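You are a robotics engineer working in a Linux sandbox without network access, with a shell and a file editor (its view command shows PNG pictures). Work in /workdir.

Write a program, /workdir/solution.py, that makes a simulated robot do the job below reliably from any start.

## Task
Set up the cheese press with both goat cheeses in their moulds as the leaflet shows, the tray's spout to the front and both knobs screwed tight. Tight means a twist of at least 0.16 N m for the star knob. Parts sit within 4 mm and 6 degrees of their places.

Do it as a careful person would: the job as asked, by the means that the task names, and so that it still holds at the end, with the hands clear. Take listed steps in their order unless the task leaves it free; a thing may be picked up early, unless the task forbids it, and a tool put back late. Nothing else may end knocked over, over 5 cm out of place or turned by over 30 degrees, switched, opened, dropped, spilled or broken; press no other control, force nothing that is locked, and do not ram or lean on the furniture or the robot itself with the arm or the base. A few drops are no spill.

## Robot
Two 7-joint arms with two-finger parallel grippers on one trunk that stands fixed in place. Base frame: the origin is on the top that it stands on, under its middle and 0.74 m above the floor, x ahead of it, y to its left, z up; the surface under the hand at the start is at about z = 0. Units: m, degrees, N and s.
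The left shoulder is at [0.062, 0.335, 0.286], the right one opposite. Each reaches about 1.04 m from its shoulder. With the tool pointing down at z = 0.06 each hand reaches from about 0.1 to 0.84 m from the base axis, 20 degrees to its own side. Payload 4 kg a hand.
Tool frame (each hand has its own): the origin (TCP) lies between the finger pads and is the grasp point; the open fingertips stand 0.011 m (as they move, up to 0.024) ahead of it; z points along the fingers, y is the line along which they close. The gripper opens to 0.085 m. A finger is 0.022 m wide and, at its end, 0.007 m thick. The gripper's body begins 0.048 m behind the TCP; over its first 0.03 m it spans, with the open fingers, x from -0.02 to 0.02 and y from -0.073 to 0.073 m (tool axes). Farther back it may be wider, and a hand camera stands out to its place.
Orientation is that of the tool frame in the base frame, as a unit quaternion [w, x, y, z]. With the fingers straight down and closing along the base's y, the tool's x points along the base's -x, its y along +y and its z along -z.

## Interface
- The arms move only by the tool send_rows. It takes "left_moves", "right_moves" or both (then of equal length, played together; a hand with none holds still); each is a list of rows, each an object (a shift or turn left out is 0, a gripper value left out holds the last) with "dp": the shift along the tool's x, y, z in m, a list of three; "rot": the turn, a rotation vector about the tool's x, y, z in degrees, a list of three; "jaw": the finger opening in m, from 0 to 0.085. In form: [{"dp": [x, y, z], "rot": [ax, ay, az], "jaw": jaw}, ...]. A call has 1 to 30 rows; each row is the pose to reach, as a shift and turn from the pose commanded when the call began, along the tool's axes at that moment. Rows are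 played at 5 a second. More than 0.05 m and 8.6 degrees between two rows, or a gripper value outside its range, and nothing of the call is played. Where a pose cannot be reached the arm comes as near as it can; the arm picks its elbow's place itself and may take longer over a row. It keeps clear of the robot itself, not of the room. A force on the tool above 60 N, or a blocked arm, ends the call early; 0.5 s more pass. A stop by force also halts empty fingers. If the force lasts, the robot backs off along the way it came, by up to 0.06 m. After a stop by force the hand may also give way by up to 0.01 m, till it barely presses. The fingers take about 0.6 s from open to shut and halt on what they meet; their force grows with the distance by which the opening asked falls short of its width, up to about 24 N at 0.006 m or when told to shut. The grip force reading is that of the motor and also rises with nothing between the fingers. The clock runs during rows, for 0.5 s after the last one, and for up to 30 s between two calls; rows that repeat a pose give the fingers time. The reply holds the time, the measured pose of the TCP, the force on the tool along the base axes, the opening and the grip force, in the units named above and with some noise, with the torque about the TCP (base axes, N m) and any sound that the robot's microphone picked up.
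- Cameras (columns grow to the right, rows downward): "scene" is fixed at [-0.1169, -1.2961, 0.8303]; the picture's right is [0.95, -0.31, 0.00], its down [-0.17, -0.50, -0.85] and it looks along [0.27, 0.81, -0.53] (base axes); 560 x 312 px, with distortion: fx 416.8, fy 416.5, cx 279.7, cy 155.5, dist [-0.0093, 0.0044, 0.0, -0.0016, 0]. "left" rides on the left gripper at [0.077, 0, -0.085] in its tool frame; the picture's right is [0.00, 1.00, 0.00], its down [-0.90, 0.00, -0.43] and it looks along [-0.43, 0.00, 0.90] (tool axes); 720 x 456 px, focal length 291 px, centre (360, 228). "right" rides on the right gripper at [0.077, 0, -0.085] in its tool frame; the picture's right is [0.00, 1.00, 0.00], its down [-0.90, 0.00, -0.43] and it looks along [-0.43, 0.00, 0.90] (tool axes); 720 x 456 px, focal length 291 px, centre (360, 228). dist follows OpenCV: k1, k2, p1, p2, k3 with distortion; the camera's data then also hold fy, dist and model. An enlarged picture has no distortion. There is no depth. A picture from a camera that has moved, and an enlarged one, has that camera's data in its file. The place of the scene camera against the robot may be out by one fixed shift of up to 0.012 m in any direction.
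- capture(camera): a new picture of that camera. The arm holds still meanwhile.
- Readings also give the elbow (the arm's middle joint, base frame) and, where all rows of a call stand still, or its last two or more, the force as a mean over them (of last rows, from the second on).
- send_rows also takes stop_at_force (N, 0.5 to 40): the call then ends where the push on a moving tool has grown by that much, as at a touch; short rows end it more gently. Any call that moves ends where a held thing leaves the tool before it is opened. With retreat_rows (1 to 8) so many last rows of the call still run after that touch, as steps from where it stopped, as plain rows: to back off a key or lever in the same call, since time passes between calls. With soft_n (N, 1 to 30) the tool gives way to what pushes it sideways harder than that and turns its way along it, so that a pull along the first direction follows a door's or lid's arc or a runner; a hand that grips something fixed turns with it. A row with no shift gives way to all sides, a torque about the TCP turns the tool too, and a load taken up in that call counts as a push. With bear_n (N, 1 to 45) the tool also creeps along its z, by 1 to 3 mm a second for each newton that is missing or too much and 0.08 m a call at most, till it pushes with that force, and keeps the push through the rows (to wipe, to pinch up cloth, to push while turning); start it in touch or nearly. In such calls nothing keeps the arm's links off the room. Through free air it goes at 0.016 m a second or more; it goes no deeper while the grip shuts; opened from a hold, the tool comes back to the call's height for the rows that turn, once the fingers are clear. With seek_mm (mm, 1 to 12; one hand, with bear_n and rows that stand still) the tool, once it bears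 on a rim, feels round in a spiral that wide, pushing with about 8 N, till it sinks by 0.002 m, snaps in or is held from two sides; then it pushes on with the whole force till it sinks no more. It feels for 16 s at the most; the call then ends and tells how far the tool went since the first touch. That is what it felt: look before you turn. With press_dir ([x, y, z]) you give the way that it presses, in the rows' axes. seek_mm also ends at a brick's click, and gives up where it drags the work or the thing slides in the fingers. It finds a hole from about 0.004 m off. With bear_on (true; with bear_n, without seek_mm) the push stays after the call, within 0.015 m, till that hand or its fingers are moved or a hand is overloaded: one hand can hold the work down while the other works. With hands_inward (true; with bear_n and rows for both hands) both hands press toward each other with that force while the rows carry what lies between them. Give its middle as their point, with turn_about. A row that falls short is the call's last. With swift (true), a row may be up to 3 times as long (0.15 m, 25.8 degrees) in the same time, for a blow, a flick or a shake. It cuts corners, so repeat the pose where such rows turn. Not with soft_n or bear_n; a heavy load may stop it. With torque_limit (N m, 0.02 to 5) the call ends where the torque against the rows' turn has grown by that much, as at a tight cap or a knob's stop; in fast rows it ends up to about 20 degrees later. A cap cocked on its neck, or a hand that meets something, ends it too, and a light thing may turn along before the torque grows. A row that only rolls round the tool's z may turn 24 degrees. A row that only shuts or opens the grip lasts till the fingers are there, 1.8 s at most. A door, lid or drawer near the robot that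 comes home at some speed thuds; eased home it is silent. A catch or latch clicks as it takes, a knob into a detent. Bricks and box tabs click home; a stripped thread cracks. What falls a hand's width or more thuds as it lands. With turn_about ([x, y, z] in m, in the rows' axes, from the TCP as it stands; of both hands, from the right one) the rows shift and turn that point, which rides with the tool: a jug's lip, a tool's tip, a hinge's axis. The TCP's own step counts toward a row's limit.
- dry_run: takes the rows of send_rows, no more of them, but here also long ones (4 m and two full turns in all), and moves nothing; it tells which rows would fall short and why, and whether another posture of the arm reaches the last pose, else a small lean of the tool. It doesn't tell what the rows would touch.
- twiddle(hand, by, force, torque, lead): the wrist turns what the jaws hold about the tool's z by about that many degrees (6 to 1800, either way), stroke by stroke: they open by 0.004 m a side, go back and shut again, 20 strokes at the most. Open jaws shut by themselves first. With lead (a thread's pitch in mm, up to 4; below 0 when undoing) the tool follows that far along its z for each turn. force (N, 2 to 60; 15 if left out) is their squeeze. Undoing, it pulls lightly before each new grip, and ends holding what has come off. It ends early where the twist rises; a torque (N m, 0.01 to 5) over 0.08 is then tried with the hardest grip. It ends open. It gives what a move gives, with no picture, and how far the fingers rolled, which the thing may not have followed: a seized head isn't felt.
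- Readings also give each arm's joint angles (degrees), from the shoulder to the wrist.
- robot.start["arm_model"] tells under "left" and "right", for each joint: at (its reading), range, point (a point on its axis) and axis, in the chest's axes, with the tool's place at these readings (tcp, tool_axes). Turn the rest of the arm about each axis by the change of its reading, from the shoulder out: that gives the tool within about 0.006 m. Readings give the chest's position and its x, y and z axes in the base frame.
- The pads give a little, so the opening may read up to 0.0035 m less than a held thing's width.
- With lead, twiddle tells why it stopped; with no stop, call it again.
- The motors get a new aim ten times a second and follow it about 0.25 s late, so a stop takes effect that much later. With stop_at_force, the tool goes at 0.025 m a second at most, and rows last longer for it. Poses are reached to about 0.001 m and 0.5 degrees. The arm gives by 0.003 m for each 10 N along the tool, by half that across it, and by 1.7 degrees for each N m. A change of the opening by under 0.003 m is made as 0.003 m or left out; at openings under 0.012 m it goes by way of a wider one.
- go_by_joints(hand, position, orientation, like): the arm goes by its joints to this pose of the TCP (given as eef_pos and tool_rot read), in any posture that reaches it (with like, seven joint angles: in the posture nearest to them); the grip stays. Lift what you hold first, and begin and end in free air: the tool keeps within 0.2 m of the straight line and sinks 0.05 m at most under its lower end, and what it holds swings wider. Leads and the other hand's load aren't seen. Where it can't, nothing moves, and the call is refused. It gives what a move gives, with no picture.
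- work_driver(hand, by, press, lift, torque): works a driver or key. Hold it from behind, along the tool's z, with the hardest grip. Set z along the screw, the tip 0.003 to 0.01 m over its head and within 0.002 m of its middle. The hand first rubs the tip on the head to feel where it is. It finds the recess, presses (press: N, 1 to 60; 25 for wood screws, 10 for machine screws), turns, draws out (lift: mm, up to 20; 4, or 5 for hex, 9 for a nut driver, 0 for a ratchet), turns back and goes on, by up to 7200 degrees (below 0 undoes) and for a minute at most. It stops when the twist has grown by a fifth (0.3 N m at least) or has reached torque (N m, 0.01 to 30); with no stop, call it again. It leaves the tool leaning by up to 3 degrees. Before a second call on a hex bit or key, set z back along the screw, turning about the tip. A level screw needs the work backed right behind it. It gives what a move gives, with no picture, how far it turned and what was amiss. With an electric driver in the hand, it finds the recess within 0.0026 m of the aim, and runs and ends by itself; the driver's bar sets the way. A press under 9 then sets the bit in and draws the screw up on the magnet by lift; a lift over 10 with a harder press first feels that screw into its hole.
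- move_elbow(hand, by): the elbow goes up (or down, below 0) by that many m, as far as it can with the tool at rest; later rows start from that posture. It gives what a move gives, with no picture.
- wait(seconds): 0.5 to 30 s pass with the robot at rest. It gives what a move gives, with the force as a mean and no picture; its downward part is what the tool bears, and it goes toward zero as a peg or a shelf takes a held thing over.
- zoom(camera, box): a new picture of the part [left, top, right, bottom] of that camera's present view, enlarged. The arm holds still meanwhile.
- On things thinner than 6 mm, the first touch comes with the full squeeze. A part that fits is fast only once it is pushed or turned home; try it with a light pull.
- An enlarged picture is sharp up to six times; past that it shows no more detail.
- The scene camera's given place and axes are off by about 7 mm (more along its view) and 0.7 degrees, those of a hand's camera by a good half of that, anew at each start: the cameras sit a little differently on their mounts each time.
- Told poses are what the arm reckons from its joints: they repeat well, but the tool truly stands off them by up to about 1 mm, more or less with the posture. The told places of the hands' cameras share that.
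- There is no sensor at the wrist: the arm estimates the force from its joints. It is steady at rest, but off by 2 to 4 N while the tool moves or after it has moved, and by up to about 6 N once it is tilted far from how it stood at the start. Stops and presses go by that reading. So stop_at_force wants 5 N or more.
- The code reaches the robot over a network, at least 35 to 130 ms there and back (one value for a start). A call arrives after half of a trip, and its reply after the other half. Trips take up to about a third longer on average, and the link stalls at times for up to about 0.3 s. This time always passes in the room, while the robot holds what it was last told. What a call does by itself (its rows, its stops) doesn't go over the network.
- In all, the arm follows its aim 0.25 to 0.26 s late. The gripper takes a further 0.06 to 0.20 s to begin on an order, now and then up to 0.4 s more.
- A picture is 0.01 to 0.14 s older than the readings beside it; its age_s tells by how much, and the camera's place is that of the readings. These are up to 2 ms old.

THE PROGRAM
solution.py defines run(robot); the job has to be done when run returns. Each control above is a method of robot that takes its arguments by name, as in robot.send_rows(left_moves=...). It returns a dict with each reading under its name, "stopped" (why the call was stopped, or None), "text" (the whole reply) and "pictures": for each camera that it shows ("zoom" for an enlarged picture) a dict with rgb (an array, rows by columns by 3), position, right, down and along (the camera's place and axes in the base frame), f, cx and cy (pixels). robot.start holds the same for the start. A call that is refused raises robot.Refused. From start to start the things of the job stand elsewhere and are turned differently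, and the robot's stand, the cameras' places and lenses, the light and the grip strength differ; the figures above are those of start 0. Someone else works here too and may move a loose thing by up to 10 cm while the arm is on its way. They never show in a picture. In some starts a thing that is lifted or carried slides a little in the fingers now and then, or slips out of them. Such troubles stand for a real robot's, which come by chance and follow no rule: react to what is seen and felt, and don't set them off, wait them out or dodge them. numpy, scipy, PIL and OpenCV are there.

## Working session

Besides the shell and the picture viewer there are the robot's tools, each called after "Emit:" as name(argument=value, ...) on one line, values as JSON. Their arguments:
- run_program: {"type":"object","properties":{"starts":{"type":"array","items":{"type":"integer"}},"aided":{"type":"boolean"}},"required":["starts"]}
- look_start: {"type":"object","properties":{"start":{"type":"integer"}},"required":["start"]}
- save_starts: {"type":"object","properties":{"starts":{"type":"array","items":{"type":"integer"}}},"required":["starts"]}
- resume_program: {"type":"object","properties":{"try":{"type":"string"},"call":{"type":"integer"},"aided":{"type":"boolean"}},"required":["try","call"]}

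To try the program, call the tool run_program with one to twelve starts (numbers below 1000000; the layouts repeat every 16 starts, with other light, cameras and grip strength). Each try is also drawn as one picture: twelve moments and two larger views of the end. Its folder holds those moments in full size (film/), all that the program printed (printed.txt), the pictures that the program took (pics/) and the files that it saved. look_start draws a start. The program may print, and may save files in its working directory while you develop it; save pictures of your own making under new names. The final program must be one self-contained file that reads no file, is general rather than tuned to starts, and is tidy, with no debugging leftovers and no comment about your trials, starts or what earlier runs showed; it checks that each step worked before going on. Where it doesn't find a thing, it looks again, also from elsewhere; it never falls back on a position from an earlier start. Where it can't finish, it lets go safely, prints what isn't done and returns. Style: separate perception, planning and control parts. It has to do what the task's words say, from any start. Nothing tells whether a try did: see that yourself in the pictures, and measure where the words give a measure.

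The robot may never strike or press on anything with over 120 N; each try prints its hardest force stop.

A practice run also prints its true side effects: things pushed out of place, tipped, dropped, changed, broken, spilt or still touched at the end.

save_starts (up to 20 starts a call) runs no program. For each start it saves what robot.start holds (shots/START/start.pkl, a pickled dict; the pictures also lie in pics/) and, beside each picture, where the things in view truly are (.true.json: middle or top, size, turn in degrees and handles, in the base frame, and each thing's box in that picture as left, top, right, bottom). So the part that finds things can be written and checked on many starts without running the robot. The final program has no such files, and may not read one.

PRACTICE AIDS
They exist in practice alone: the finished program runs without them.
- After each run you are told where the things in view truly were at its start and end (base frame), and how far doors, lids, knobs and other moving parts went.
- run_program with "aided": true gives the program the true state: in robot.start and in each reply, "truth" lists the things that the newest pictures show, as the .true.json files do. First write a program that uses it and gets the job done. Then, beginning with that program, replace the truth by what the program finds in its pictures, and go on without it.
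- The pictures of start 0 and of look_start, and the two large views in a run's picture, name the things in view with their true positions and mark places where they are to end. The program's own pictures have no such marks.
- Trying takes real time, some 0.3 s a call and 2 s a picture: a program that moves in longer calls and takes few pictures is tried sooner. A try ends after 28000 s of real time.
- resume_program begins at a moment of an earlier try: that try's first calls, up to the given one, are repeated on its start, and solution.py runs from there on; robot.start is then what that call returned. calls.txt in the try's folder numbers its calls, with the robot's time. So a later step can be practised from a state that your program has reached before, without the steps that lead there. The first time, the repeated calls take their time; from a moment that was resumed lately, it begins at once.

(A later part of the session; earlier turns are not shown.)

```bash
cd /workdir && cat src/60_job.py
```

```text
# ----------------------------------------------------------------------------
# The job
# ----------------------------------------------------------------------------

TORQUE = 0.25       # N m, with a margin over what counts as tight
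RUN_DOWN = 1920     # degrees by which a knob is screwed on, which leaves it just short of the beam


class Job:
    def __init__(self, robot):
        rig = Rig(robot)
        self.arms = [Arm(rig, name) for name in ("left", "right")]
        self.scene = Scene([arm.reach.shoulder for arm in self.arms])
        self.planner = Planner(self.scene, self.arms)
        self.first_views = [arm.view(robot.start["pictures"][arm.name]) for arm in self.arms]
        self.turned = [0.0] * KNOB.count
        self.tight = False

    # Getting about

    def make_room(self, arm, legs):
        """Takes the other arm out of the way of this route."""
        idle = self.planner.other(arm)
        spots = self.planner.parkings(arm, [pose for leg in legs for pose in leg[::3]])
        if spots:
            idle.raise_elbow()
        for spot in spots[:6]:
            way = self.planner.route(idle, spot)
            if way and idle.can_follow(way):
                idle.follow(way)
                return

    def travel(self, arm, goal, jaw=None, onward=()):
        """Goes to a pose. False, without going, if it or the legs onward from it are out of reach."""
        arm.raise_elbow()
        legs, onward = self.planner.route(arm, goal), list(onward)
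        if legs:
            self.make_room(arm, [*legs, *onward])
        if not legs or not arm.can_follow([*legs, *onward]):
            _dbg("no way", arm.name, bool(legs), (goal[:3, 3] / MM).round(), round(arm.reach.twist(goal)))
            self.planner.failures.append((arm, goal, 12))
            return False
        arm.follow(legs, jaw)
        return True

    def go_to_first(self, lookouts):
        """Goes to the first of these places that can be reached, and gives the view from there."""
        for _, arm, pose in lookouts[:12]:
            if self.travel(arm, pose, OPEN):
                return arm.look()
        raise Setback("no place to look from can be reached")

    # Finding things

    def search(self, found, limit):
        for _ in range(limit):
            if not found():
                self.scene.absorb(self.go_to_first(self.planner.lookouts()))

    def survey(self):
        """Finds the base, its front, the leaflet and, if they show, all the parts."""
        scene = self.scene
        for view in self.first_views:
            scene.table.absorb(view)
        while self.first_views:
            scene.absorb(self.first_views.pop(0))
        self.search(lambda: scene.complete() and scene.leaflet, 5)
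        self.search(lambda: scene.base, 8)
        for _ in range(8):
            if scene.base and not scene.front_known:
                scene.absorb(self.go_to_first(self.planner.base_lookouts()))
        if not scene.front_known:
            raise Setback("the front of the press was not found")

    def calibrate(self, arm):
        """Measures how a hand's camera sits, on the base or else on the largest part in reach."""
        scene = self.scene
        for thing in [scene.base] + sorted(scene.loose, key=lambda thing: -thing.kind.radius):
            poses = self.planner.calibration_poses(arm, thing)
            if poses and self.travel(arm, poses[0], OPEN, pairwise(poses)):
                views = [arm.look()]
                for pose in poses[1:]:
                    arm.move(pose)
                    views.append(arm.look())
                scene.absorb(views[1])
                target = min(scene.things(scene.robot), key=lambda other: (
                    other.kind is not thing.kind, gap(other.pose, thing.pose)))
                if calibrate(views, target, scene.things(target)):
                    scene.absorb(views[1])
                    return
        raise Setback(f"the {arm.name} camera could not be calibrated")

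    # Taking a part

    def approach(self, picks):
        """Brings a hand over the first of these picks that it can carry out, and looks down."""
        for pick in picks[:6]:
            arm = pick.arm
            if not arm.camera.calibrated:
                self.calibrate(arm)
                return None
            above = overhead(arm.reach, pick.pose, bulk(OPEN))
            onward = [[above, pick.pose]]
            if pick.place is not None:
                onward += self.planner.route(arm, pick.place, pick) or []
            if self.travel(arm, above, pick.thing.kind.grip.opening * MM, onward):
                self.scene.absorb(arm.look())
                return arm
        return None

    def come_over(self, kind):
        """Brings a hand over a part of this kind, following it if it has moved; gives the pick."""
        arm = None
        for _ in range(6):
            picks = self.planner.picks(kind)
            if not picks:
                self.scene.table.looks[:] = 0
                self.scene.upset = True
                self.search(lambda: self.planner.picks(kind), 8)
                arm, picks = None, self.planner.picks(kind)
            if not picks:
                break
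            for pick in picks:
                if (pick.arm is arm and pick.cost < picks[0].cost + 2.5
                        and in_line(pick.pose, arm.pose)
                        and norm(turn_between(pick.pose, arm.pose)) < 7.8):
                    return pick
            arm = self.approach(picks)
        raise Setback(f"no {kind.name} was found within reach")

    def close_on(self, arm, pose, hover, kind):
        """Lowers the open fingers round a part."""
        arm.move(raised(pose, hover))
        if arm.feel_towards(pose, 8) and arm.pose[2, 3] > pose[2, 3] + 0.003:
            raise Setback(f"the fingers met something on the way to the {kind.name}")
        arm.align(pose)

    def take(self, kind):
        pick = self.come_over(kind)
        arm, grip = pick.arm, kind.grip
        self.planner.failures.append((arm, pick.pose, 3))
        hover = (2 * kind.radius if pick.thing.lying else kind.height - grip.tips + 12) * MM
        above = withdrawn(pick.pose, max(arm.pose[2, 3], pick.pose[2, 3] + hover))
        arm.follow([[arm.pose, above], [above, raised(pick.pose, hover)]])
        thing = settle(arm.look(), pick.thing, self.scene.things(pick.thing))
        self.scene.loose.remove(pick.thing)
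        if thing is None:
            raise Setback(f"the {kind.name} is no longer there")
        _dbg("settle", kind.name, round(thing.merit, 2), (thing.pose[:3, 3] / MM).round(1), round(yaw_of(thing.pose), 1), ((thing.pose - pick.thing.pose)[:2, 3] / MM).round(1))
        self.scene.loose.append(thing)
        self.close_on(arm, thing.pose @ inv(pick.thing.pose) @ pick.pose, hover, kind)
        arm.set_jaw(grip.squeeze * MM)
        if not arm.grips(kind):
            raise Setback(f"the fingers did not close on the {kind.name}")
        self.scene.take_up(thing)
        arm.load = thing.moved(inv(arm.pose))
        arm.load.pose[1, 3] = 0  # the jaws centre it
        arm.move(raised(arm.pose, 0.025))
        self.check_load(arm, arm.look())
        self.planner.failures.pop()

    def check_load(self, arm, view):
        """Measures how the part lies in the fingers."""
        pose = held_pose(view, arm.load) if arm.grips(arm.load.kind) else None
        if pose is None:
            raise Setback(f"the {arm.load.kind.name} is not in the fingers as it should be")
        arm.load.pose = pose

    # Setting a part down

    def carry_to(self, arm, placings):
        """Carries the load to the first of these places that can be reached; gives key and pose."""
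        for _, key, pose in placings[:6]:
            above = overhead(arm.reach, pose, bulk(OPEN, arm.load))
            halt = above if key is None else self.planner.sighting(arm, pose)
            if self.travel(arm, halt, None, [[halt, above], [above, pose]]):
                return key, pose
        return None, None

    def sight_seat(self, arm, index):
        """Measures load and seat in one picture, and gives the tool pose that brings them together."""
        scene, kind, view = self.scene, arm.load.kind, arm.look()
        self.check_load(arm, view)
        load = arm.load.moved(view.tool)
        if not scene.track_press(view, [load]):
            raise Setback("the press is not in view")
        support = scene.support(kind, index)
        pose = None if support is scene.base else scene.measure(view, support, 0.6, [load])
        if pose is not None:
            support.pose = levelled(pose, support.pose[2, 3])
        seat = raised(scene.seat(kind, index), kind.grip.drop * MM)
        goal = facing(seat, yaw_of(load.pose), kind) @ hold_of(arm.load)
        if tilted(goal) or self.planner.stance(arm, goal, arm.opening, 0.03) == np.inf:
            raise Setback(f"the {kind.name} has shifted too far in the fingers")
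        return goal

    def insert(self, arm, index, planned):
        """Lowers the load from overhead onto its seat. True if it went home."""
        grip = arm.load.kind.grip
        hover = (grip.entry - grip.drop + 7) * MM
        goal = self.sight_seat(arm, index)
        if gap(goal, planned) > 0.02:
            raise Setback("the press has moved")
        arm.move(at_height(goal, max(arm.pose[2, 3], goal[2, 3] + hover)))
        for offset in ((0, 0, 0), (0, 0, 0), (1, 0, 0), (-1, 0, 0), (0, 1, 0), (0, -1, 0)):
            for _ in range(3):
                arm.move(raised(goal, hover))
                goal = self.sight_seat(arm, index)
                if gap(goal, arm.pose) < 0.003:
                    break
            aim = goal @ frame(np.array(offset) * 1.2 * MM)
            arm.align(raised(aim, hover - 0.003))
            touched = arm.feel_towards(raised(aim, -0.004 * (not grip.drop)), 6)
            height = (arm.pose[2, 3] - goal[2, 3]) / MM
            _dbg("insert", arm.load.kind.name, touched, round(height, 1), ((arm.pose - goal)[:2, 3] / MM).round(1))
            if height < 2:
                return True
        arm.move(raised(goal, hover))
        return False

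    def let_go(self, arm):
        """Opens the fingers and takes them up; gives the part where it was let go."""
        thing = arm.load.moved(arm.pose)
        arm.set_jaw(thing.kind.grip.release * MM)
        arm.load = None
        arm.move(overhead(arm.reach, raised(arm.pose, 0.02), bulk(OPEN)))
        return thing

    def confirm(self, arm, thing, index):
        """Checks in pictures that a part that was let go sits on its seat."""
        scene, kind, pose = self.scene, thing.kind, None
        z = thing.pose[2, 3] if kind is KNOB else scene.seat(kind, index)[2, 3]
        for attempt in range(4):
            view = self.go_to_first(self.planner.base_lookouts()) if attempt else arm.look()
            seated = thing.at(at_height(facing(scene.seat(kind, index), yaw_of(thing.pose), kind), z))
            before = scene.base.pose
            scene.track_press(view, [seated])
            seated = seated.moved(scene.base.pose @ inv(before))
            seen = scene.measure(view, seated, 2.0)
            pose = pose if seen is None else seen
            if seen is not None and sits(seated, seen):
                scene.fitted[kind, index] = thing.at(levelled(seen, z))
                return
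        if pose is not None:
            scene.loose.append(thing.at(levelled(pose, pose[2, 3])))
        raise Setback(f"the {kind.name} does not sit on its seat")

    def set_down(self, arm, pose):
        """Lowers the load towards a tool pose till it bears, and lets go of it."""
        arm.move(at_height(pose, min(pose[2, 3] + 0.025, arm.pose[2, 3])))
        arm.feel_towards(raised(pose, -0.004), 5)
        thing = self.let_go(arm)
        self.scene.loose.append(thing.at(levelled(thing.pose, 0)))

    def put_aside(self, arm):
        """Stands the load on a free spot of the table, to be taken anew."""
        kind = arm.load.kind
        _, pose = self.carry_to(arm, self.planner.asides(arm, kind, inv(arm.load.pose)))
        if pose is None:
            raise Setback(f"there is no room to put the {kind.name} down")
        spot = levelled(pose @ arm.load.pose, 0)
        with suppress(Setback):
            self.check_load(arm, arm.look())
        self.set_down(arm, spot @ inv(arm.load.pose))

    def deliver(self, arm):
        kind = arm.load.kind
        index, pose = self.carry_to(arm, self.planner.seatings(arm, kind, hold_of(arm.load)))
        if pose is None or not self.insert(arm, index, pose):
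            self.put_aside(arm)
            return
        if kind is KNOB:
            self.turned[index] = 0.0
            with suppress(Setback):
                self.screw_down(arm, index)
        self.confirm(arm, self.let_go(arm), index)

    # Tightening

    def screw_down(self, arm, index):
        """Runs a knob down to the beam or, once there, turns it a stroke on. True if it is tight."""
        low, high = self.planner.roll_range(arm)
        goal = max(RUN_DOWN, self.turned[index] + STROKE)
        while self.turned[index] < goal - 20:
            if not arm.grips(KNOB) or arm.twist < low + 30:
                arm.roll_to(high)
            stroke = np.clip(arm.twist - low, 10, goal - self.turned[index])
            angle, tight = arm.screw(stroke, TORQUE)
            self.turned[index] += angle
            if tight:
                return True
            if angle < 10:
                raise Setback("a knob does not turn")
        return False

    def turn_knob(self, index):
        """Screws a knob a little further down. True if it has come tight."""
        scene, knob = self.scene, self.scene.fitted[KNOB, index]
        for _, arm, pose in self.planner.turnings(knob)[:6]:
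            if not arm.camera.calibrated:
                self.calibrate(arm)
            above = overhead(arm.reach, raised(pose, 0.02), bulk(OPEN))
            if self.travel(arm, above, KNOB.grip.opening * MM, [[above, pose]]):
                break
        else:
            raise Setback("a knob is out of reach")
        view = arm.look()
        seen = scene.measure(view, knob, 1.5) if scene.track_press(view) else None
        if seen is None or gap(pose, knob.pose) > 0.02:
            raise Setback("a knob is not where it was")
        knob.pose = levelled(seen, seen[2, 3])
        pose = facing(knob.pose, yaw_of(pose), KNOB) @ hold_on(KNOB, 0, 0)
        self.close_on(arm, pose, 0.02, KNOB)
        tight = self.screw_down(arm, index)
        knob.pose = at_height(knob.pose, knob.pose[2, 3] + arm.pose[2, 3] - pose[2, 3])
        arm.move(overhead(arm.reach, raised(arm.pose, 0.02), bulk(OPEN)))
        if tight and knob.pose[2, 3] > scene.fitted[BEAM, 0].pose[2, 3] + (BEAM.height + 4) * MM:
            raise Setback("a knob has jammed above the beam")
        return tight

    def tighten(self):
        """Turns the knobs by turns, so that the beam stays level, till one after the other holds."""
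        self.planner.failures.clear()
        held = False
        for visit in range(16):
            holds = self.persist(lambda: self.turn_knob((visit + 1) % 2))
            if held and holds:
                self.tight = True
                return
            held = holds
        raise Setback("the knobs do not come tight")

    # The whole

    def recover(self):
        """After a setback: gives up a load that is lost, takes low hands up, and looks."""
        for arm in self.arms:
            lost = arm.load and not arm.grips(arm.load.kind)
            low = arm.pose[2, 3] < travel_height(arm.pose, bulk(OPEN, arm.load)) - 0.005
            if lost:
                arm.load, self.scene.upset = None, True
            if not arm.load and (lost or low):
                arm.set_jaw(min(arm.opening + 0.014, OPEN))
            if low:
                arm.move(arm.overhead)
            if not arm.load and (lost or low):
                self.scene.absorb(arm.look())

    def persist(self, step, attempts=4):
        """Carries out a step, and after a setback tries it again."""
        for _ in range(attempts):
            try:
                return step()
            except Setback as setback:
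                _dbg("SETBACK", setback)
                trouble = setback
                with suppress(Setback):
                    self.recover()
        raise trouble

    def fit_one(self, kind):
        """Takes a part and sets it in; a grip that fails twice is given up for a new one."""
        carrier = next((arm for arm in self.arms if arm.load), None)
        if carrier:
            self.put_aside(carrier)
        self.take(kind)
        carrier = next(arm for arm in self.arms if arm.load)
        self.persist(lambda: carrier.load and self.deliver(carrier), 2)

    def assemble(self):
        self.persist(self.survey, 2)
        for arm in sorted(self.arms, key=lambda arm: gap(arm.pose, self.scene.base.pose)):
            with suppress(Setback):
                self.persist(lambda: self.calibrate(arm), 1)
        for kind in PARTS:
            self.planner.failures.clear()
            for _ in range(4 * kind.count):
                if self.scene.free_seats(kind):
                    self.persist(lambda: self.fit_one(kind))
            if self.scene.free_seats(kind):
                raise Setback(f"a {kind.name} could not be fitted")
        self.tighten()

    def clear_hands(self):
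        """Puts down what is still held, and takes both hands up and away from the work."""
        for arm in self.arms:
            with suppress(Setback):
                if arm.load:
                    self.persist(lambda: arm.load and self.put_aside(arm), 2)
            with suppress(Setback):
                while arm.load and not arm.feel_towards(raised(arm.pose, -0.1), 5):
                    pass
                if arm.load:
                    self.let_go(arm)
            with suppress(Setback):
                arm.rise_to(0.33)

    def left_undone(self):
        missing = [f"{kind.name} not fitted" for kind in PARTS for _ in self.scene.free_seats(kind)]
        return missing + ["knobs not tight"] * (not self.tight)


def run(robot):
    job = Job(robot)
    try:
        job.assemble()
    except Setback as setback:
        print(f"Not done ({setback}): {', '.join(job.left_undone())}.")
    else:
        print("The press is set up and both knobs are tight.")
    job.clear_hands()
```

Emit:
run_program(starts=[5,6,9], aided=true)

```text
start 5: the program crashed; ended at 214 s after 110 calls; force stops 0; side effects: press mould is still touched; picture: runs/021_start5/film.png
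truly, at the start (base frame, m): press base middle [0.391, -0.144, 0.076], turned 94.0 degrees; whey tray middle [0.488, 0.105, 0.009], turned -77.0 degrees; drain plate middle [0.249, 0.102, 0.014], turned 124.0 degrees; cheese mould middle [0.26, 0.242, 0.028], turned -86.0 degrees; fresh goat cheese middle [0.366, -0.619, 0.027], turned -36.0 degrees; wooden follower middle [0.603, -0.426, 0.022], turned 20.0 degrees; cheese mould middle [0.467, 0.252, 0.028], turned -68.0 degrees; fresh goat cheese middle [0.444, -0.557, 0.027], turned -58.0 degrees; wooden follower middle [0.411, -0.319, 0.022], turned 165.0 degrees; press beam middle [0.163, -0.151, 0.009], turned 107.0 degrees; star knob middle [0.258, -0.272, 0.009], turned -145.0 degrees; star knob middle [0.422, -0.45, 0.009], turned -29.0 degrees; leaflet middle [0.684, 0.118, 0.133], turned -92.0 degrees
truly, at the end (base frame, m): press base middle [0.391, -0.144, 0.076], turned 94.0 degrees; whey tray middle [0.488, 0.105, 0.009], turned -77.0 degrees; drain plate middle [0.249, 0.103, 0.014], turned 125.0 degrees; cheese mould middle [0.362, 0.182, 0.054], turned -169.0 degrees; fresh goat cheese middle [0.366, -0.619, 0.027], turned -36.0 degrees; wooden follower middle [0.603, -0.426, 0.022], turned 20.0 degrees; cheese mould middle [0.251, 0.008, 0.029], turned -147.0 degrees; fresh goat cheese middle [0.444, -0.557, 0.027], turned -58.0 degrees; wooden follower middle [0.411, -0.319, 0.022], turned 165.0 degrees; press beam middle [0.161, -0.152, 0.009], turned 109.0 degrees; star knob middle [0.258, -0.272, 0.009], turned -145.0 degrees; star knob middle [0.422, -0.45, 0.009], turned -29.0 degrees; leaflet middle [0.684, 0.118, 0.133], turned -92.0 degrees
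Traceback (most recent call last):
  File "solution.py", line 2233, in run
    try: _run(_REC)
         ~~~~^^^^^^
  File "solution.py", line 2197, in run
    job.put_aside(next(a for a in job.arms if a.load))
    ~~~~~~~~~~~~~^^^^^^^^^^^^^^^^^^^^^^^^^^^^^^^^^^^^^
  File "solution.py", line 2006, in put_aside
    _, pose = self.carry_to(arm, self.planner.asides(arm, kind, inv(arm.load.pose)))
                                 ~~~~~~~~~~~~~~~~~~~^^^^^^^^^^^^^^^^^^^^^^^^^^^^^^^
  File "solution.py", line 1508, in asides
    if self.seatings(taker, kind, regrip)] or regrips
       ~~~~~~~~~~~~~^^^^^^^^^^^^^^^^^^^^^
  File "solution.py", line 1499, in seatings
    seats = [(index, raised(self.scene.seat(kind, index), kind.grip.drop * MM))
                            ~~~~~~~~~~~~~~~^^^^^^^^^^^^^
  File "solution.py", line 1063, in seat
    return self.support(kind, index).pose @ frame(np.array(places[index % len(places)]) * MM)
           ~~~~~~~~~~~~^^^^^^^^^^^^^
  File "solution.py", line 1059, in support
    return self.base if below is BASE else self.fitted[below, index % below.count]
                                           ~~~~~~~~~~~^^^^^^^^^^^^^^^^^^^^^^^^^^^^
KeyError: (Kind(name='drain plate', shape=<<run_path>.Shape object at 0x7facaa2bb950>, count=1, height=28, radius=78, period=180, outline=(6, 9.7), colour=((-0.6, 0.35), (0.17, 1.2), (-1.6, 1.0)), probes=[(-62, -28, 6), (-62, 28, 6), (-35, -28, 6), (-35, 28, 6), (0, -28, 6), (0, 28, 6), (35, -28, 6), (35, 28, 6), (62, -28, 6), (62, 28, 6)], blanks=(), levels=(0,), fallen=(), grip=Grip(width=4.5, opening=30, release=20, squeeze=0, tips=12, entry=13, yaws=(90,), setback=0.0, lean=0.0, drop=0.0)), 0)

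start 6: the program crashed; ended at 145 s after 71 calls; force stops 0; side effects: press mould is still touched; picture: runs/021_start6/film.png
truly, at the start (base frame, m): press base middle [0.392, 0.122, 0.076], turned -133.0 degrees; whey tray middle [0.567, 0.244, 0.009], turned -139.0 degrees; drain plate middle [0.475, 0.417, 0.014], turned -39.0 degrees; cheese mould middle [0.624, 0.472, 0.028], turned -130.0 degrees; wooden follower middle [0.268, -0.196, 0.022], turned -139.0 degrees; cheese mould middle [0.692, 0.378, 0.028], turned 179.0 degrees; fresh goat cheese middle [0.121, -0.169, 0.027], turned -142.0 degrees; wooden follower middle [0.527, 0.08, 0.022], turned 46.0 degrees; press beam middle [0.322, 0.287, 0.009], turned -161.0 degrees; star knob middle [0.204, 0.042, 0.009], turned -137.0 degrees; star knob middle [0.212, -0.104, 0.009], turned -164.0 degrees
truly, at the end (base frame, m): press base middle [0.392, 0.122, 0.076], turned -133.0 degrees; whey tray middle [0.567, 0.244, 0.009], turned -139.0 degrees; drain plate middle [0.475, 0.417, 0.014], turned -39.0 degrees; cheese mould middle [0.624, 0.472, 0.028], turned -130.0 degrees; fresh goat cheese middle [0.066, -0.098, 0.027], turned -142.0 degrees; wooden follower middle [0.268, -0.196, 0.022], turned -139.0 degrees; cheese mould middle [0.607, 0.611, 0.054], turned -41.0 degrees; fresh goat cheese middle [0.121, -0.169, 0.027], turned -142.0 degrees; wooden follower middle [0.527, 0.08, 0.022], turned 46.0 degrees; press beam middle [0.322, 0.287, 0.009], turned -161.0 degrees; star knob middle [0.204, 0.042, 0.009], turned -137.0 degrees; star knob middle [0.212, -0.104, 0.009], turned -164.0 degrees
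Traceback (most recent call last):
  File "solution.py", line 2233, in run
    try: _run(_REC)
         ~~~~^^^^^^
  File "solution.py", line 2197, in run
    job.put_aside(next(a for a in job.arms if a.load))
    ~~~~~~~~~~~~~^^^^^^^^^^^^^^^^^^^^^^^^^^^^^^^^^^^^^
  File "solution.py", line 2006, in put_aside
    _, pose = self.carry_to(arm, self.planner.asides(arm, kind, inv(arm.load.pose)))
                                 ~~~~~~~~~~~~~~~~~~~^^^^^^^^^^^^^^^^^^^^^^^^^^^^^^^
  File "solution.py", line 1508, in asides
    if self.seatings(taker, kind, regrip)] or regrips
       ~~~~~~~~~~~~~^^^^^^^^^^^^^^^^^^^^^
  File "solution.py", line 1499, in seatings
    seats = [(index, raised(self.scene.seat(kind, index), kind.grip.drop * MM))
                            ~~~~~~~~~~~~~~~^^^^^^^^^^^^^
  File "solution.py", line 1063, in seat
    return self.support(kind, index).pose @ frame(np.array(places[index % len(places)]) * MM)
           ~~~~~~~~~~~~^^^^^^^^^^^^^
  File "solution.py", line 1059, in support
    return self.base if below is BASE else self.fitted[below, index % below.count]
                                           ~~~~~~~~~~~^^^^^^^^^^^^^^^^^^^^^^^^^^^^
KeyError: (Kind(name='drain plate', shape=<<run_path>.Shape object at 0x7fa677dab950>, count=1, height=28, radius=78, period=180, outline=(6, 9.7), colour=((-0.6, 0.35), (0.17, 1.2), (-1.6, 1.0)), probes=[(-62, -28, 6), (-62, 28, 6), (-35, -28, 6), (-35, 28, 6), (0, -28, 6), (0, 28, 6), (35, -28, 6), (35, 28, 6), (62, -28, 6), (62, 28, 6)], blanks=(), levels=(0,), fallen=(), grip=Grip(width=4.5, opening=30, release=20, squeeze=0, tips=12, entry=13, yaws=(90,), setback=0.0, lean=0.0, drop=0.0)), 0)

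start 9: the program crashed; ended at 226 s after 117 calls; force stops 0; side effects: press mould is still touched; picture: runs/021_start9/film.png
truly, at the start (base frame, m): press base middle [0.386, -0.122, 0.076], turned -89.0 degrees; whey tray middle [0.482, 0.102, 0.009], turned 99.0 degrees; drain plate middle [0.192, -0.001, 0.014], turned 148.0 degrees; cheese mould middle [0.329, 0.183, 0.028], turned -60.0 degrees; fresh goat cheese middle [0.292, -0.544, 0.027], turned -97.0 degrees; wooden follower middle [0.528, -0.261, 0.022], turned -72.0 degrees; cheese mould middle [0.484, 0.251, 0.028], turned -119.0 degrees; fresh goat cheese middle [0.381, -0.555, 0.027], turned -97.0 degrees; wooden follower middle [0.18, -0.268, 0.022], turned -177.0 degrees; press beam middle [0.262, -0.219, 0.009], turned 91.0 degrees; star knob middle [0.391, -0.312, 0.009], turned -121.0 degrees; star knob middle [0.416, -0.396, 0.009], turned -162.0 degrees; leaflet middle [0.668, 0.14, 0.133], turned -90.0 degrees
truly, at the end (base frame, m): press base middle [0.386, -0.122, 0.076], turned -89.0 degrees; whey tray middle [0.482, 0.102, 0.009], turned 99.0 degrees; drain plate middle [0.192, -0.001, 0.014], turned 148.0 degrees; cheese mould middle [0.448, 0.435, 0.054], turned -151.0 degrees; fresh goat cheese middle [0.292, -0.544, 0.027], turned -97.0 degrees; wooden follower middle [0.528, -0.261, 0.022], turned -72.0 degrees; cheese mould middle [0.598, 0.454, 0.028], turned -11.0 degrees; fresh goat cheese middle [0.381, -0.555, 0.027], turned -97.0 degrees; wooden follower middle [0.18, -0.268, 0.022], turned -177.0 degrees; press beam middle [0.262, -0.219, 0.009], turned 91.0 degrees; star knob middle [0.391, -0.312, 0.009], turned -121.0 degrees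; star knob middle [0.416, -0.396, 0.009], turned -162.0 degrees; leaflet middle [0.668, 0.14, 0.133], turned -90.0 degrees
Traceback (most recent call last):
  File "solution.py", line 2233, in run
    try: _run(_REC)
         ~~~~^^^^^^
  File "solution.py", line 2197, in run
    job.put_aside(next(a for a in job.arms if a.load))
    ~~~~~~~~~~~~~^^^^^^^^^^^^^^^^^^^^^^^^^^^^^^^^^^^^^
  File "solution.py", line 2006, in put_aside
    _, pose = self.carry_to(arm, self.planner.asides(arm, kind, inv(arm.load.pose)))
                                 ~~~~~~~~~~~~~~~~~~~^^^^^^^^^^^^^^^^^^^^^^^^^^^^^^^
  File "solution.py", line 1508, in asides
    if self.seatings(taker, kind, regrip)] or regrips
       ~~~~~~~~~~~~~^^^^^^^^^^^^^^^^^^^^^
  File "solution.py", line 1499, in seatings
    seats = [(index, raised(self.scene.seat(kind, index), kind.grip.drop * MM))
                            ~~~~~~~~~~~~~~~^^^^^^^^^^^^^
  File "solution.py", line 1063, in seat
    return self.support(kind, index).pose @ frame(np.array(places[index % len(places)]) * MM)
           ~~~~~~~~~~~~^^^^^^^^^^^^^
  File "solution.py", line 1059, in support
    return self.base if below is BASE else self.fitted[below, index % below.count]
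                                           ~~~~~~~~~~~^^^^^^^^^^^^^^^^^^^^^^^^^^^^
KeyError: (Kind(name='drain plate', shape=<<run_path>.Shape object at 0x7f89bc457950>, count=1, height=28, radius=78, period=180, outline=(6, 9.7), colour=((-0.6, 0.35), (0.17, 1.2), (-1.6, 1.0)), probes=[(-62, -28, 6), (-62, 28, 6), (-35, -28, 6), (-35, 28, 6), (0, -28, 6), (0, 28, 6), (35, -28, 6), (35, 28, 6), (62, -28, 6), (62, 28, 6)], blanks=(), levels=(0,), fallen=(), grip=Grip(width=4.5, opening=30, release=20, squeeze=0, tips=12, entry=13, yaws=(90,), setback=0.0, lean=0.0, drop=0.0)), 0)
```

```bash
cd /workdir && cat src/40_planning.py
```

```text
# ----------------------------------------------------------------------------
# Planning
# ----------------------------------------------------------------------------

OPEN = 0.085
MAX_TWIST = 160
STROKE = 240        # degrees through which a hand rolls on a knob
TRAVEL = 0.178      # height at which the fingertips, or a load's underside, cross the table
WALL = 0.02         # how far a hand may stand out over a far edge of the table
TILTS = (0, -8, 8, -16, 16, -24, 24)        # of a hand against a part that stands
STEEP = (-35, 35, -45, 45, -55, 55, -65, 65)    # and against one that is to be stood up


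class Reach:
    """Where an arm can go with its elbow up. Twist is 0 with the camera on the far side."""

    def __init__(self, start, name):
        model = start["arm_model"][name]
        chest = frame(start["chest position"], np.transpose(start["chest axes"]))
        joints = carry(chest, model["point"])
        self.shoulder = np.r_[joints[0, :2], joints[1, 2]]
        self.upper = norm(joints[3] - joints[1])
        self.fore = norm(joints[5] - joints[3])
        self.hand = norm(carry(chest, model["tcp"]) - joints[5])
        bends = np.cos(np.radians(model["range"][3]))
        self.longest, self.shortest = np.sqrt(
            self.upper ** 2 + self.fore ** 2 + 2 * self.upper * self.fore * bends)
        self.wrist_bend = model["range"][5][1]
        self.swing_sense = np.sign(model["axis"][0][2])
        self.roll_sense = -np.sign(np.dot(model["axis"][6], model["tool_axes"][2]))

    def wrist(self, pose):
        return pose[:3, 3] - self.hand * pose[:3, 2] - self.shoulder

    def azimuth(self, pose):
        x, y, _ = self.wrist(pose)
        return np.degrees(np.arctan2(y, x))

    def twist(self, pose, near=0.0):
        return near + wrap(yaw_of(pose) - self.azimuth(pose) - 180 - near)

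    def twisted(self, position, twist):
        """The upright pose with this twist."""
        return tool_pose(position, self.azimuth(tool_pose(position, 0)) + 180 + twist)

    def station(self, azimuth, radius, z, twist=0.0):
        return self.twisted(carry(upright(*self.shoulder[:2], z, azimuth), (radius, 0, 0)), twist)

    def margin(self, pose):
        """About how far, in m, the pose lies inside the arm's range."""
        wrist = self.wrist(pose)
        span, level = norm(wrist), norm(wrist[:2])
        cosine = (span ** 2 + self.fore ** 2 - self.upper ** 2) / (2 * span * self.fore)
        rise = np.arctan2(wrist[2], level) - np.arccos(np.clip(cosine, -1, 1))
        forearm = np.r_[np.cos(rise) * wrist[:2] / level, np.sin(rise)]
        bend = np.degrees(np.arccos(np.clip(forearm @ pose[:3, 2], -1, 1)))
        return min(span - self.shortest, self.longest - span, (self.wrist_bend - bend) * 2 * MM,
                   level - 0.13)

    def lowered(self, pose):
        """The pose, or, where that is too far away, the highest one under it that is not."""
        while self.margin(pose) < 0.008 and norm(self.wrist(pose)[:2]) > 0.4 and pose[2, 3] > 0:
            pose = raised(pose, -0.005)
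        return pose

    def crossing(self, start, twist, goal, bow=0.0):
        """Poses from start to goal that pass round the shoulder and spare the wrist's end stop."""
        yaws = [self.azimuth(start) + twist, self.azimuth(goal) + self.twist(goal)]
        leans = [upright(yaw=-yaw - 180) @ pose for yaw, pose in zip(yaws, (start, goal))]
        radii = [norm(pose[:2, 3] - self.shoulder[:2]) for pose in (start, goal)]
        poses = []
        for share in np.linspace(0, 1, 19):
            spot = start[:3, 3] + share * (goal[:3, 3] - start[:3, 3])
            out = spot[:2] - self.shoulder[:2]
            radius = max(norm(out), min(np.interp(share, (0, 1), radii), 0.27))
            spot[:2] = self.shoulder[:2] + unit(out) * (radius + bow * np.sin(np.pi * share))
            yaw = np.interp(share, (0, 1), yaws) + 180
            poses.append(self.lowered(frame(spot, turn((0, 0, yaw)) @ blend(*leans, share)[:3, :3])))
        return poses


def arm_gap(reach, pose, other_reach, other_pose):
    """Level distance between two arms, each taken as the line from its shoulder to its hand."""
    lines = [np.linspace(arm.shoulder[:2], at[:2, 3], 12)
             for arm, at in ((reach, pose), (other_reach, other_pose))]
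    return norm(lines[0][:, None] - lines[1], axis=2).min()


def effort(arm, pose):
    """About how many seconds an arm takes to a pose."""
    return max(gap(pose, arm.pose) / 0.2, abs(arm.reach.twist(pose) - arm.twist) / 40)


def in_line(pose, other):
    """Whether a hand passes close by the other pose on its way down to this one."""
    return gap(withdrawn(pose, other[2, 3]), other) < 0.025


def hold_on(kind, yaw, tilt):
    """The tool's pose in the frame of a part that it holds, tilted about its closing line."""
    grip, sine, cosine = kind.grip, abs(np.sin(np.radians(tilt))), np.cos(np.radians(tilt))
    lowest = grip.tips * (0.55 if tilt in STEEP else 1)
    pads = tool_pose((0, 0, (lowest + 11 * sine + 7 * cosine) * MM), yaw)
    return (pads @ frame((-grip.setback * MM, 0, 0), turn((0, tilt + grip.lean, 0)))
            @ frame((0, 0, 0.007 - fingertip(grip.width * MM))))


def hold_of(load):
    """The tool's pose on its load. Where the rods fix the hand's lean, the part levels itself."""
    hold = inv(load.pose)
    tilt = turn_between(hold, hold_on(load.kind, yaw_of(hold), 0))
    if load.kind.grip.lean and norm(tilt) < 6:
        return frame(rotation=turn(hold[:3, :3] @ tilt)) @ hold
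    return hold


def turned_alike(pose, kind):
    """The poses that a part's symmetry makes as good as this one."""
    step = kind.period if kind.period > 90 else 15
    return [pose @ upright(yaw=yaw) for yaw in np.arange(0, 360, step)]


def holds_on(thing):
    """The holds on a loose part, each with the poses of the tool that give it."""
    kind = thing.kind
    if thing.lying:
        holds = [hold_on(kind, yaw, tilt) for yaw, tilt in product((0, 180), STEEP)]
        return [(hold, [thing.pose @ hold]) for hold in holds if lean_of(thing.pose @ hold) > 110]
    holds = [hold_on(kind, yaw, tilt) for yaw, tilt in product(kind.grip.yaws, TILTS)]
    return [(hold, [pose @ hold for pose in turned_alike(thing.pose, kind)]) for hold in holds]


def bulk(opening, load=None):
    """Balls in the tool frame that fill out the hand and outline its load."""
    if load is None:
        return hand_balls(opening)
    points = load.kind.shape.points[::5]
    points = carry(load.pose, np.vstack([points, points * (1, 1, 0)]))
    return np.vstack([hand_balls(opening), np.c_[points, np.zeros(len(points))]])


def swept(poses, balls):
    """The middles and radii of the balls at all of these poses."""
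    return np.vstack([carry(pose, balls[:, :3]) for pose in poses]), np.tile(balls[:, 3], len(poses))


def travel_height(pose, balls):
    """The height of the TCP at which everything on a hand clears the press."""
    return TRAVEL + (balls[:, 3] - balls[:, :3] @ pose[2, :3]).max()


def overhead(reach, pose, balls):
    """The pose over a working pose that the hand comes to and looks from."""
    return reach.lowered(withdrawn(pose, max(travel_height(pose, balls), pose[2, 3] + 0.02)))


def best_first(options):
    """Sorts tuples that begin with a cost, and leaves out those whose cost is infinite."""
    return sorted((option for option in options if option[0] < np.inf), key=lambda option: option[0])


@dataclass
class Pick:
    """A way to take a part."""
    cost: float
    arm: object
    thing: Thing
    pose: np.ndarray    # of the tool
    hold: np.ndarray    # of the tool in the part's frame
    place: np.ndarray   # of the tool at the seat; None where the part has to be put aside first


class Planner:
    """Chooses where to look from, which hand takes a part and how, and the ways between."""

    def __init__(self, scene, arms):
        self.scene = scene
        self.arms = arms
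        self.failures = []  # arms, the poses at which they had no luck, and the cost of a repeat

    def other(self, arm):
        return self.arms[arm is self.arms[0]]

    # Costs

    def over_edge(self, poses, balls):
        points, radii = swept(poses, balls)
        return (self.scene.table.overhang(points)[1] + radii).max()

    def crowding(self, poses, balls, least, ample, without=None, wall=WALL):
        """A cost for each thing that the balls come nearer to than is ample; inf under `least`."""
        points, radii = swept(poses, balls)
        over_edge = self.over_edge(poses, balls)
        if over_edge > wall or (points[:, 2] - radii).min() < -0.001:
            return np.inf
        cost = max(over_edge + 0.02, 0) / 0.02
        for thing in self.scene.things(without):
            near = norm(points[:, :2] - thing.pose[:2, 3], axis=1) < thing.kind.radius * MM + 0.1
            room = (thing.distance(points[near]) - radii[near]).min(initial=1)
            cost += np.inf if room < least else 3 * max(1 - room / ample, 0) ** 2
        return cost

    def ill_luck(self, arm, pose):
        """A cost for being like the poses that have failed."""
        return sum(0.5 + (tried is arm) * cost * np.exp(-(norm(turn_between(pose, failed)) / 18) ** 2)
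                   for tried, failed, cost in self.failures if in_line(pose, failed))

    def stance(self, arm, pose, opening, lift, without=None):
        """What it costs to work at a pose, and to come to it from `lift` above."""
        margin = min(arm.reach.margin(pose), arm.reach.margin(raised(pose, lift)))
        twist, balls = abs(arm.reach.twist(pose)), hand_balls(opening)
        if margin < 0.006 or twist > MAX_TWIST:
            return np.inf
        top = overhead(arm.reach, pose, balls)
        column = [blend(pose, top, share ** 2) for share in np.linspace(0, 1, 8)]
        trespass = max(0.33 - norm(pose[:2, 3] - self.other(arm).reach.shoulder[:2]), 0)
        return (2 * max(1 - margin / 0.05, 0) + (twist / MAX_TWIST) ** 4 + 12 * trespass
                + self.ill_luck(arm, pose) + self.crowding(column, balls, 0.0015, 0.02, without))

    # Ways

    def route(self, arm, goal, pick=None):
        """Legs up, across and down from where the arm is, or from a pick; None without a way."""
        start, twist, load = arm.pose, arm.twist, arm.load
        if pick:
            start, twist, load = pick.pose, arm.reach.twist(pick.pose), pick.thing.at(inv(pick.hold))
        balls = bulk(OPEN, load)
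        wall = max(WALL, self.over_edge([start], balls) + 0.003)
        lowest = max(max(pose[2, 3], travel_height(pose, balls)) for pose in (start, goal))
        best, best_cost = None, np.inf
        for rise, bow in product((0, 0.06, 0.12, 0.18), (0, -0.05, -0.1, 0.1)):
            cost = 6 * rise + 4 * abs(bow)
            if cost < best_cost:
                poses = arm.reach.crossing(withdrawn(start, lowest + rise), twist,
                                           withdrawn(goal, lowest + rise), bow)
                cost += self.crowding(poses[1:], balls, 0.004, 0.025, pick and pick.thing, wall)
                if cost < best_cost and min(map(arm.reach.margin, poses[1:-1])) > 0:
                    best, best_cost = poses, cost
        return best and [[start, best[0]], best, [best[-1], goal]]

    def in_the_open(self, pose):
        """Whether a hand here is well clear of the walls and of the mast."""
        return self.scene.table.overhang(pose[None, :3, 3])[1, 0] < -0.13 and norm(pose[:2, 3]) > 0.2

    def parkings(self, arm, poses):
        """Better places than its own for the other arm to wait while this one passes the poses."""
        idle = self.other(arm)

        def room(spot):
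            return min(arm_gap(arm.reach, pose, idle.reach, spot) for pose in poses)

        def cost(spot):
            over_edge = max(self.scene.table.overhang(spot[None, :3, 3])[0, 0] + 0.1, 0)
            return 0.15 * over_edge + 0.003 * effort(idle, spot) - min(room(spot), 0.4)

        present = room(idle.pose)
        if present > 0.3:
            return []
        spots = [idle.reach.station(azimuth, 0.26, 0.42) for azimuth in range(-110, 111, 10)]
        return sorted((spot for spot in spots if self.in_the_open(spot)
                       and room(spot) > present + 0.02), key=cost)

    # Places to look from

    def lookouts(self):
        """(cost, arm, pose) for the places to look for parts from, the most promising first."""
        table, options = self.scene.table, []
        interest, tall = table.interest(), self.scene.fixtures + self.scene.press
        for arm, azimuth, radius, twist in product(self.arms, range(-108, 109, 18),
                                                   (0.26, 0.38, 0.5), (-120, -60, 0, 60, 120)):
            pose = arm.reach.station(azimuth, radius, 0.36, twist)
            if (arm.reach.margin(pose) > 0.01 and self.in_the_open(pose) and not arm.load
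                    and table.overhang(pose[None, :3, 3])[0, 0] < 0.08):
                gain = interest[table.covered(Sight(arm.camera, pose, OPEN), tall)].sum()
                other = self.other(arm)
                in_the_way = arm_gap(arm.reach, pose, other.reach, other.pose) < 0.3
                options.append((-gain / (6 + effort(arm, pose) + 4 * in_the_way), arm, pose))
        return best_first(options)

    def base_lookouts(self):
        """(cost, arm, pose) for the places that show the base and a long face of it."""
        base, options = self.scene.base, []
        for arm, side, along, away, twist in product(self.arms, (-1, 1), (-0.1, 0, 0.1),
                                                     (0.14, 0.22, 0.3), range(-150, 151, 30)):
            pose = arm.reach.twisted(carry(base.pose, (along, side * away, 0.21)), twist)
            if (arm.reach.margin(pose) > 0.01 and self.in_the_open(pose) and not arm.load
                    and effort(arm, pose) > 0.4
                    and self.crowding([pose], hand_balls(OPEN), 0.02, 0.02) < np.inf):
                sight = Sight(arm.camera, pose, OPEN)
                whole = sight.shows(carry(base.pose, BASE.shape.points)).mean()
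                merit = whole * face_in_view(sight, base, side, self.scene.things(base))
                options.append((0.02 * effort(arm, pose) - merit, arm, pose))
        return best_first(options)

    def calibration_poses(self, arm, thing):
        """Poses over a thing that differ in turn, height and place; None if there is no room."""
        x, y = thing.pose[:2, 3] - arm.reach.shoulder[:2]
        radius, sense = np.clip(np.hypot(x, y), 0.28, 0.6), 1 if arm.twist < 0 else -1
        poses = [arm.reach.station(np.degrees(np.arctan2(y, x) + sense * aside / radius), radius, z,
                                   sense * twist)
                 for aside, z, twist in ((0, 0.21, -100), (0.1, 0.3, -30), (-0.08, 0.2, 30),
                                         (0, 0.29, 100))]
        outline = carry(thing.pose, thing.kind.shape.points)
        shown = min(Sight(arm.camera, pose, OPEN).shows(outline).mean() for pose in poses)
        usable = (shown > 0.4 and min(map(arm.reach.margin, poses)) > 0.005
                  and self.crowding(poses, hand_balls(OPEN), 0.015, 0.015) < 2)
        return poses if usable else None

    def sighting(self, arm, pose):
        """A pose over this one, or beside that, from which the base shows past the load."""
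        balls = bulk(OPEN, arm.load)
        above = overhead(arm.reach, pose, balls)
        outline = carry(self.scene.base.pose, BASE.shape.points)

        def cost(pose):
            sight = Sight(arm.camera, pose, arm.opening)
            screens = [arm.load.moved(pose), *self.scene.fitted.values()]
            shown = unhidden(sight, outline, screens, 2 * MM).mean()
            return (self.stance(arm, pose, OPEN, 0) + self.crowding([pose], balls, 0, 0.02)
                    + 5 * gap(pose, above) + gap(pose, arm.pose) - 20 * min(shown, 0.28))

        shifts = [(0, 0, 0), (-0.08, 0, 0), (0, -0.11, 0), (0, 0.11, 0), (0, -0.16, 0), (0, 0.16, 0)]
        return min((above @ frame(shift) for shift in shifts), key=cost)

    # Taking and setting down

    def placings(self, arm, kind, hold, seats):
        """(cost, key, tool pose) for each way to set a held part on the seats, the best first."""
        options = []
        for key, seat in seats:
            lift = max(TRAVEL - 0.01 - seat[2, 3], 0.02) if seat[2, 3] > 0.02 else 0.08
            for pose in turned_alike(seat, kind):
                cost = self.stance(arm, pose @ hold, kind.grip.release * MM, lift)
                options.append((cost, key, pose @ hold))
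        return best_first(options)

    def seatings(self, arm, kind, hold):
        """The ways to set a held part into the press."""
        if tilted(hold):
            return []
        seats = [(index, raised(self.scene.seat(kind, index), kind.grip.drop * MM))
                 for index in self.scene.free_seats(kind)]
        return self.placings(arm, kind, hold, seats)

    def asides(self, arm, kind, hold):
        """The ways to put a held part on the table, where a hand that can seat it can take it."""
        table, things = self.scene.table, self.scene.things()
        regrips = list(product(self.arms, [hold_on(kind, yaw, 0) for yaw in kind.grip.yaws]))
        regrips = [(taker, regrip) for taker, regrip in regrips
                   if self.seatings(taker, kind, regrip)] or regrips
        spots = table.spots[table.bare]
        rooms = np.min([norm(spots[:, None] - table.spots[~table.bare], axis=2).min(1)]
                       + [thing.distance(spots + (0, 0, 0.01)) for thing in things], axis=0)
        options = []
        for spot, room in zip(spots, rooms - kind.radius * MM):
            pose = tool_pose(spot + (0, 0, 0.05), 0)
            margin = min(arm.reach.margin(pose), max(taker.reach.margin(pose) for taker, _ in regrips))
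            if room > 0.005 and margin > 0.02:
                options.append((0.03 * gap(pose, arm.pose) - min(room, 0.06) - min(margin, 0.08), spot))
        yaws = range(0, int(kind.period), 45) if kind.period > 90 else (0,)
        seats = [[(None, upright(*spot, yaw))] for _, spot in best_first(options)[:4] for yaw in yaws]
        return best_first(
            (cost + onward, None, pose) for seat in seats
            for onward, _, _ in best_first(way for taker, regrip in regrips
                                           for way in self.placings(taker, kind, regrip, seat))[:1]
            for cost, _, pose in self.placings(arm, kind, hold, seat))

    def picks(self, kind):
        """The ways to take a loose part of this kind, the best first."""
        options, lift = [], max(kind.height - kind.grip.tips + 20, 50) * MM
        for arm, thing in product(self.arms, self.scene.of_kind(kind)):
            for hold, poses in holds_on(thing):
                seatings = self.seatings(arm, kind, hold)
                onward, _, place = seatings[0] if seatings else (38 - lean_of(hold) / 6, None, None)
                for pose in poses:
                    cost = (self.stance(arm, pose, kind.grip.opening * MM, lift, thing) + onward
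                            + 0.1 * effort(arm, pose) - 2 * thing.merit
                            + 15 * (not arm.camera.calibrated) + 12 * (1 + pose[2, 2]))
                    options.append(Pick(cost, arm, thing, pose, hold, place))
        return sorted((pick for pick in options if pick.cost < np.inf), key=lambda pick: pick.cost)

    def turnings(self, knob):
        """(cost, arm, tool pose) for the ways to take hold of a knob on its rod."""
        hold = hold_on(KNOB, 0, 0)
        return best_first((cost + 0.4 * effort(arm, pose) + 15 * (not arm.camera.calibrated), arm, pose)
                          for arm in self.arms
                          for cost, _, pose in self.placings(arm, KNOB, hold, [(None, knob.pose)]))

    def roll_range(self, arm):
        """The twists between which a hand on a knob can roll freely."""
        def free(twist):
            pose = arm.reach.twisted(arm.pose[:3, 3], twist)
            return self.crowding([pose], hand_balls(KNOB.grip.opening * MM), 0.0015, 0.02) < np.inf

        return [[arm.twist, *takewhile(free, np.linspace(arm.twist, end, 12))][-1]
                for end in (-STROKE / 2, STROKE / 2)]
```

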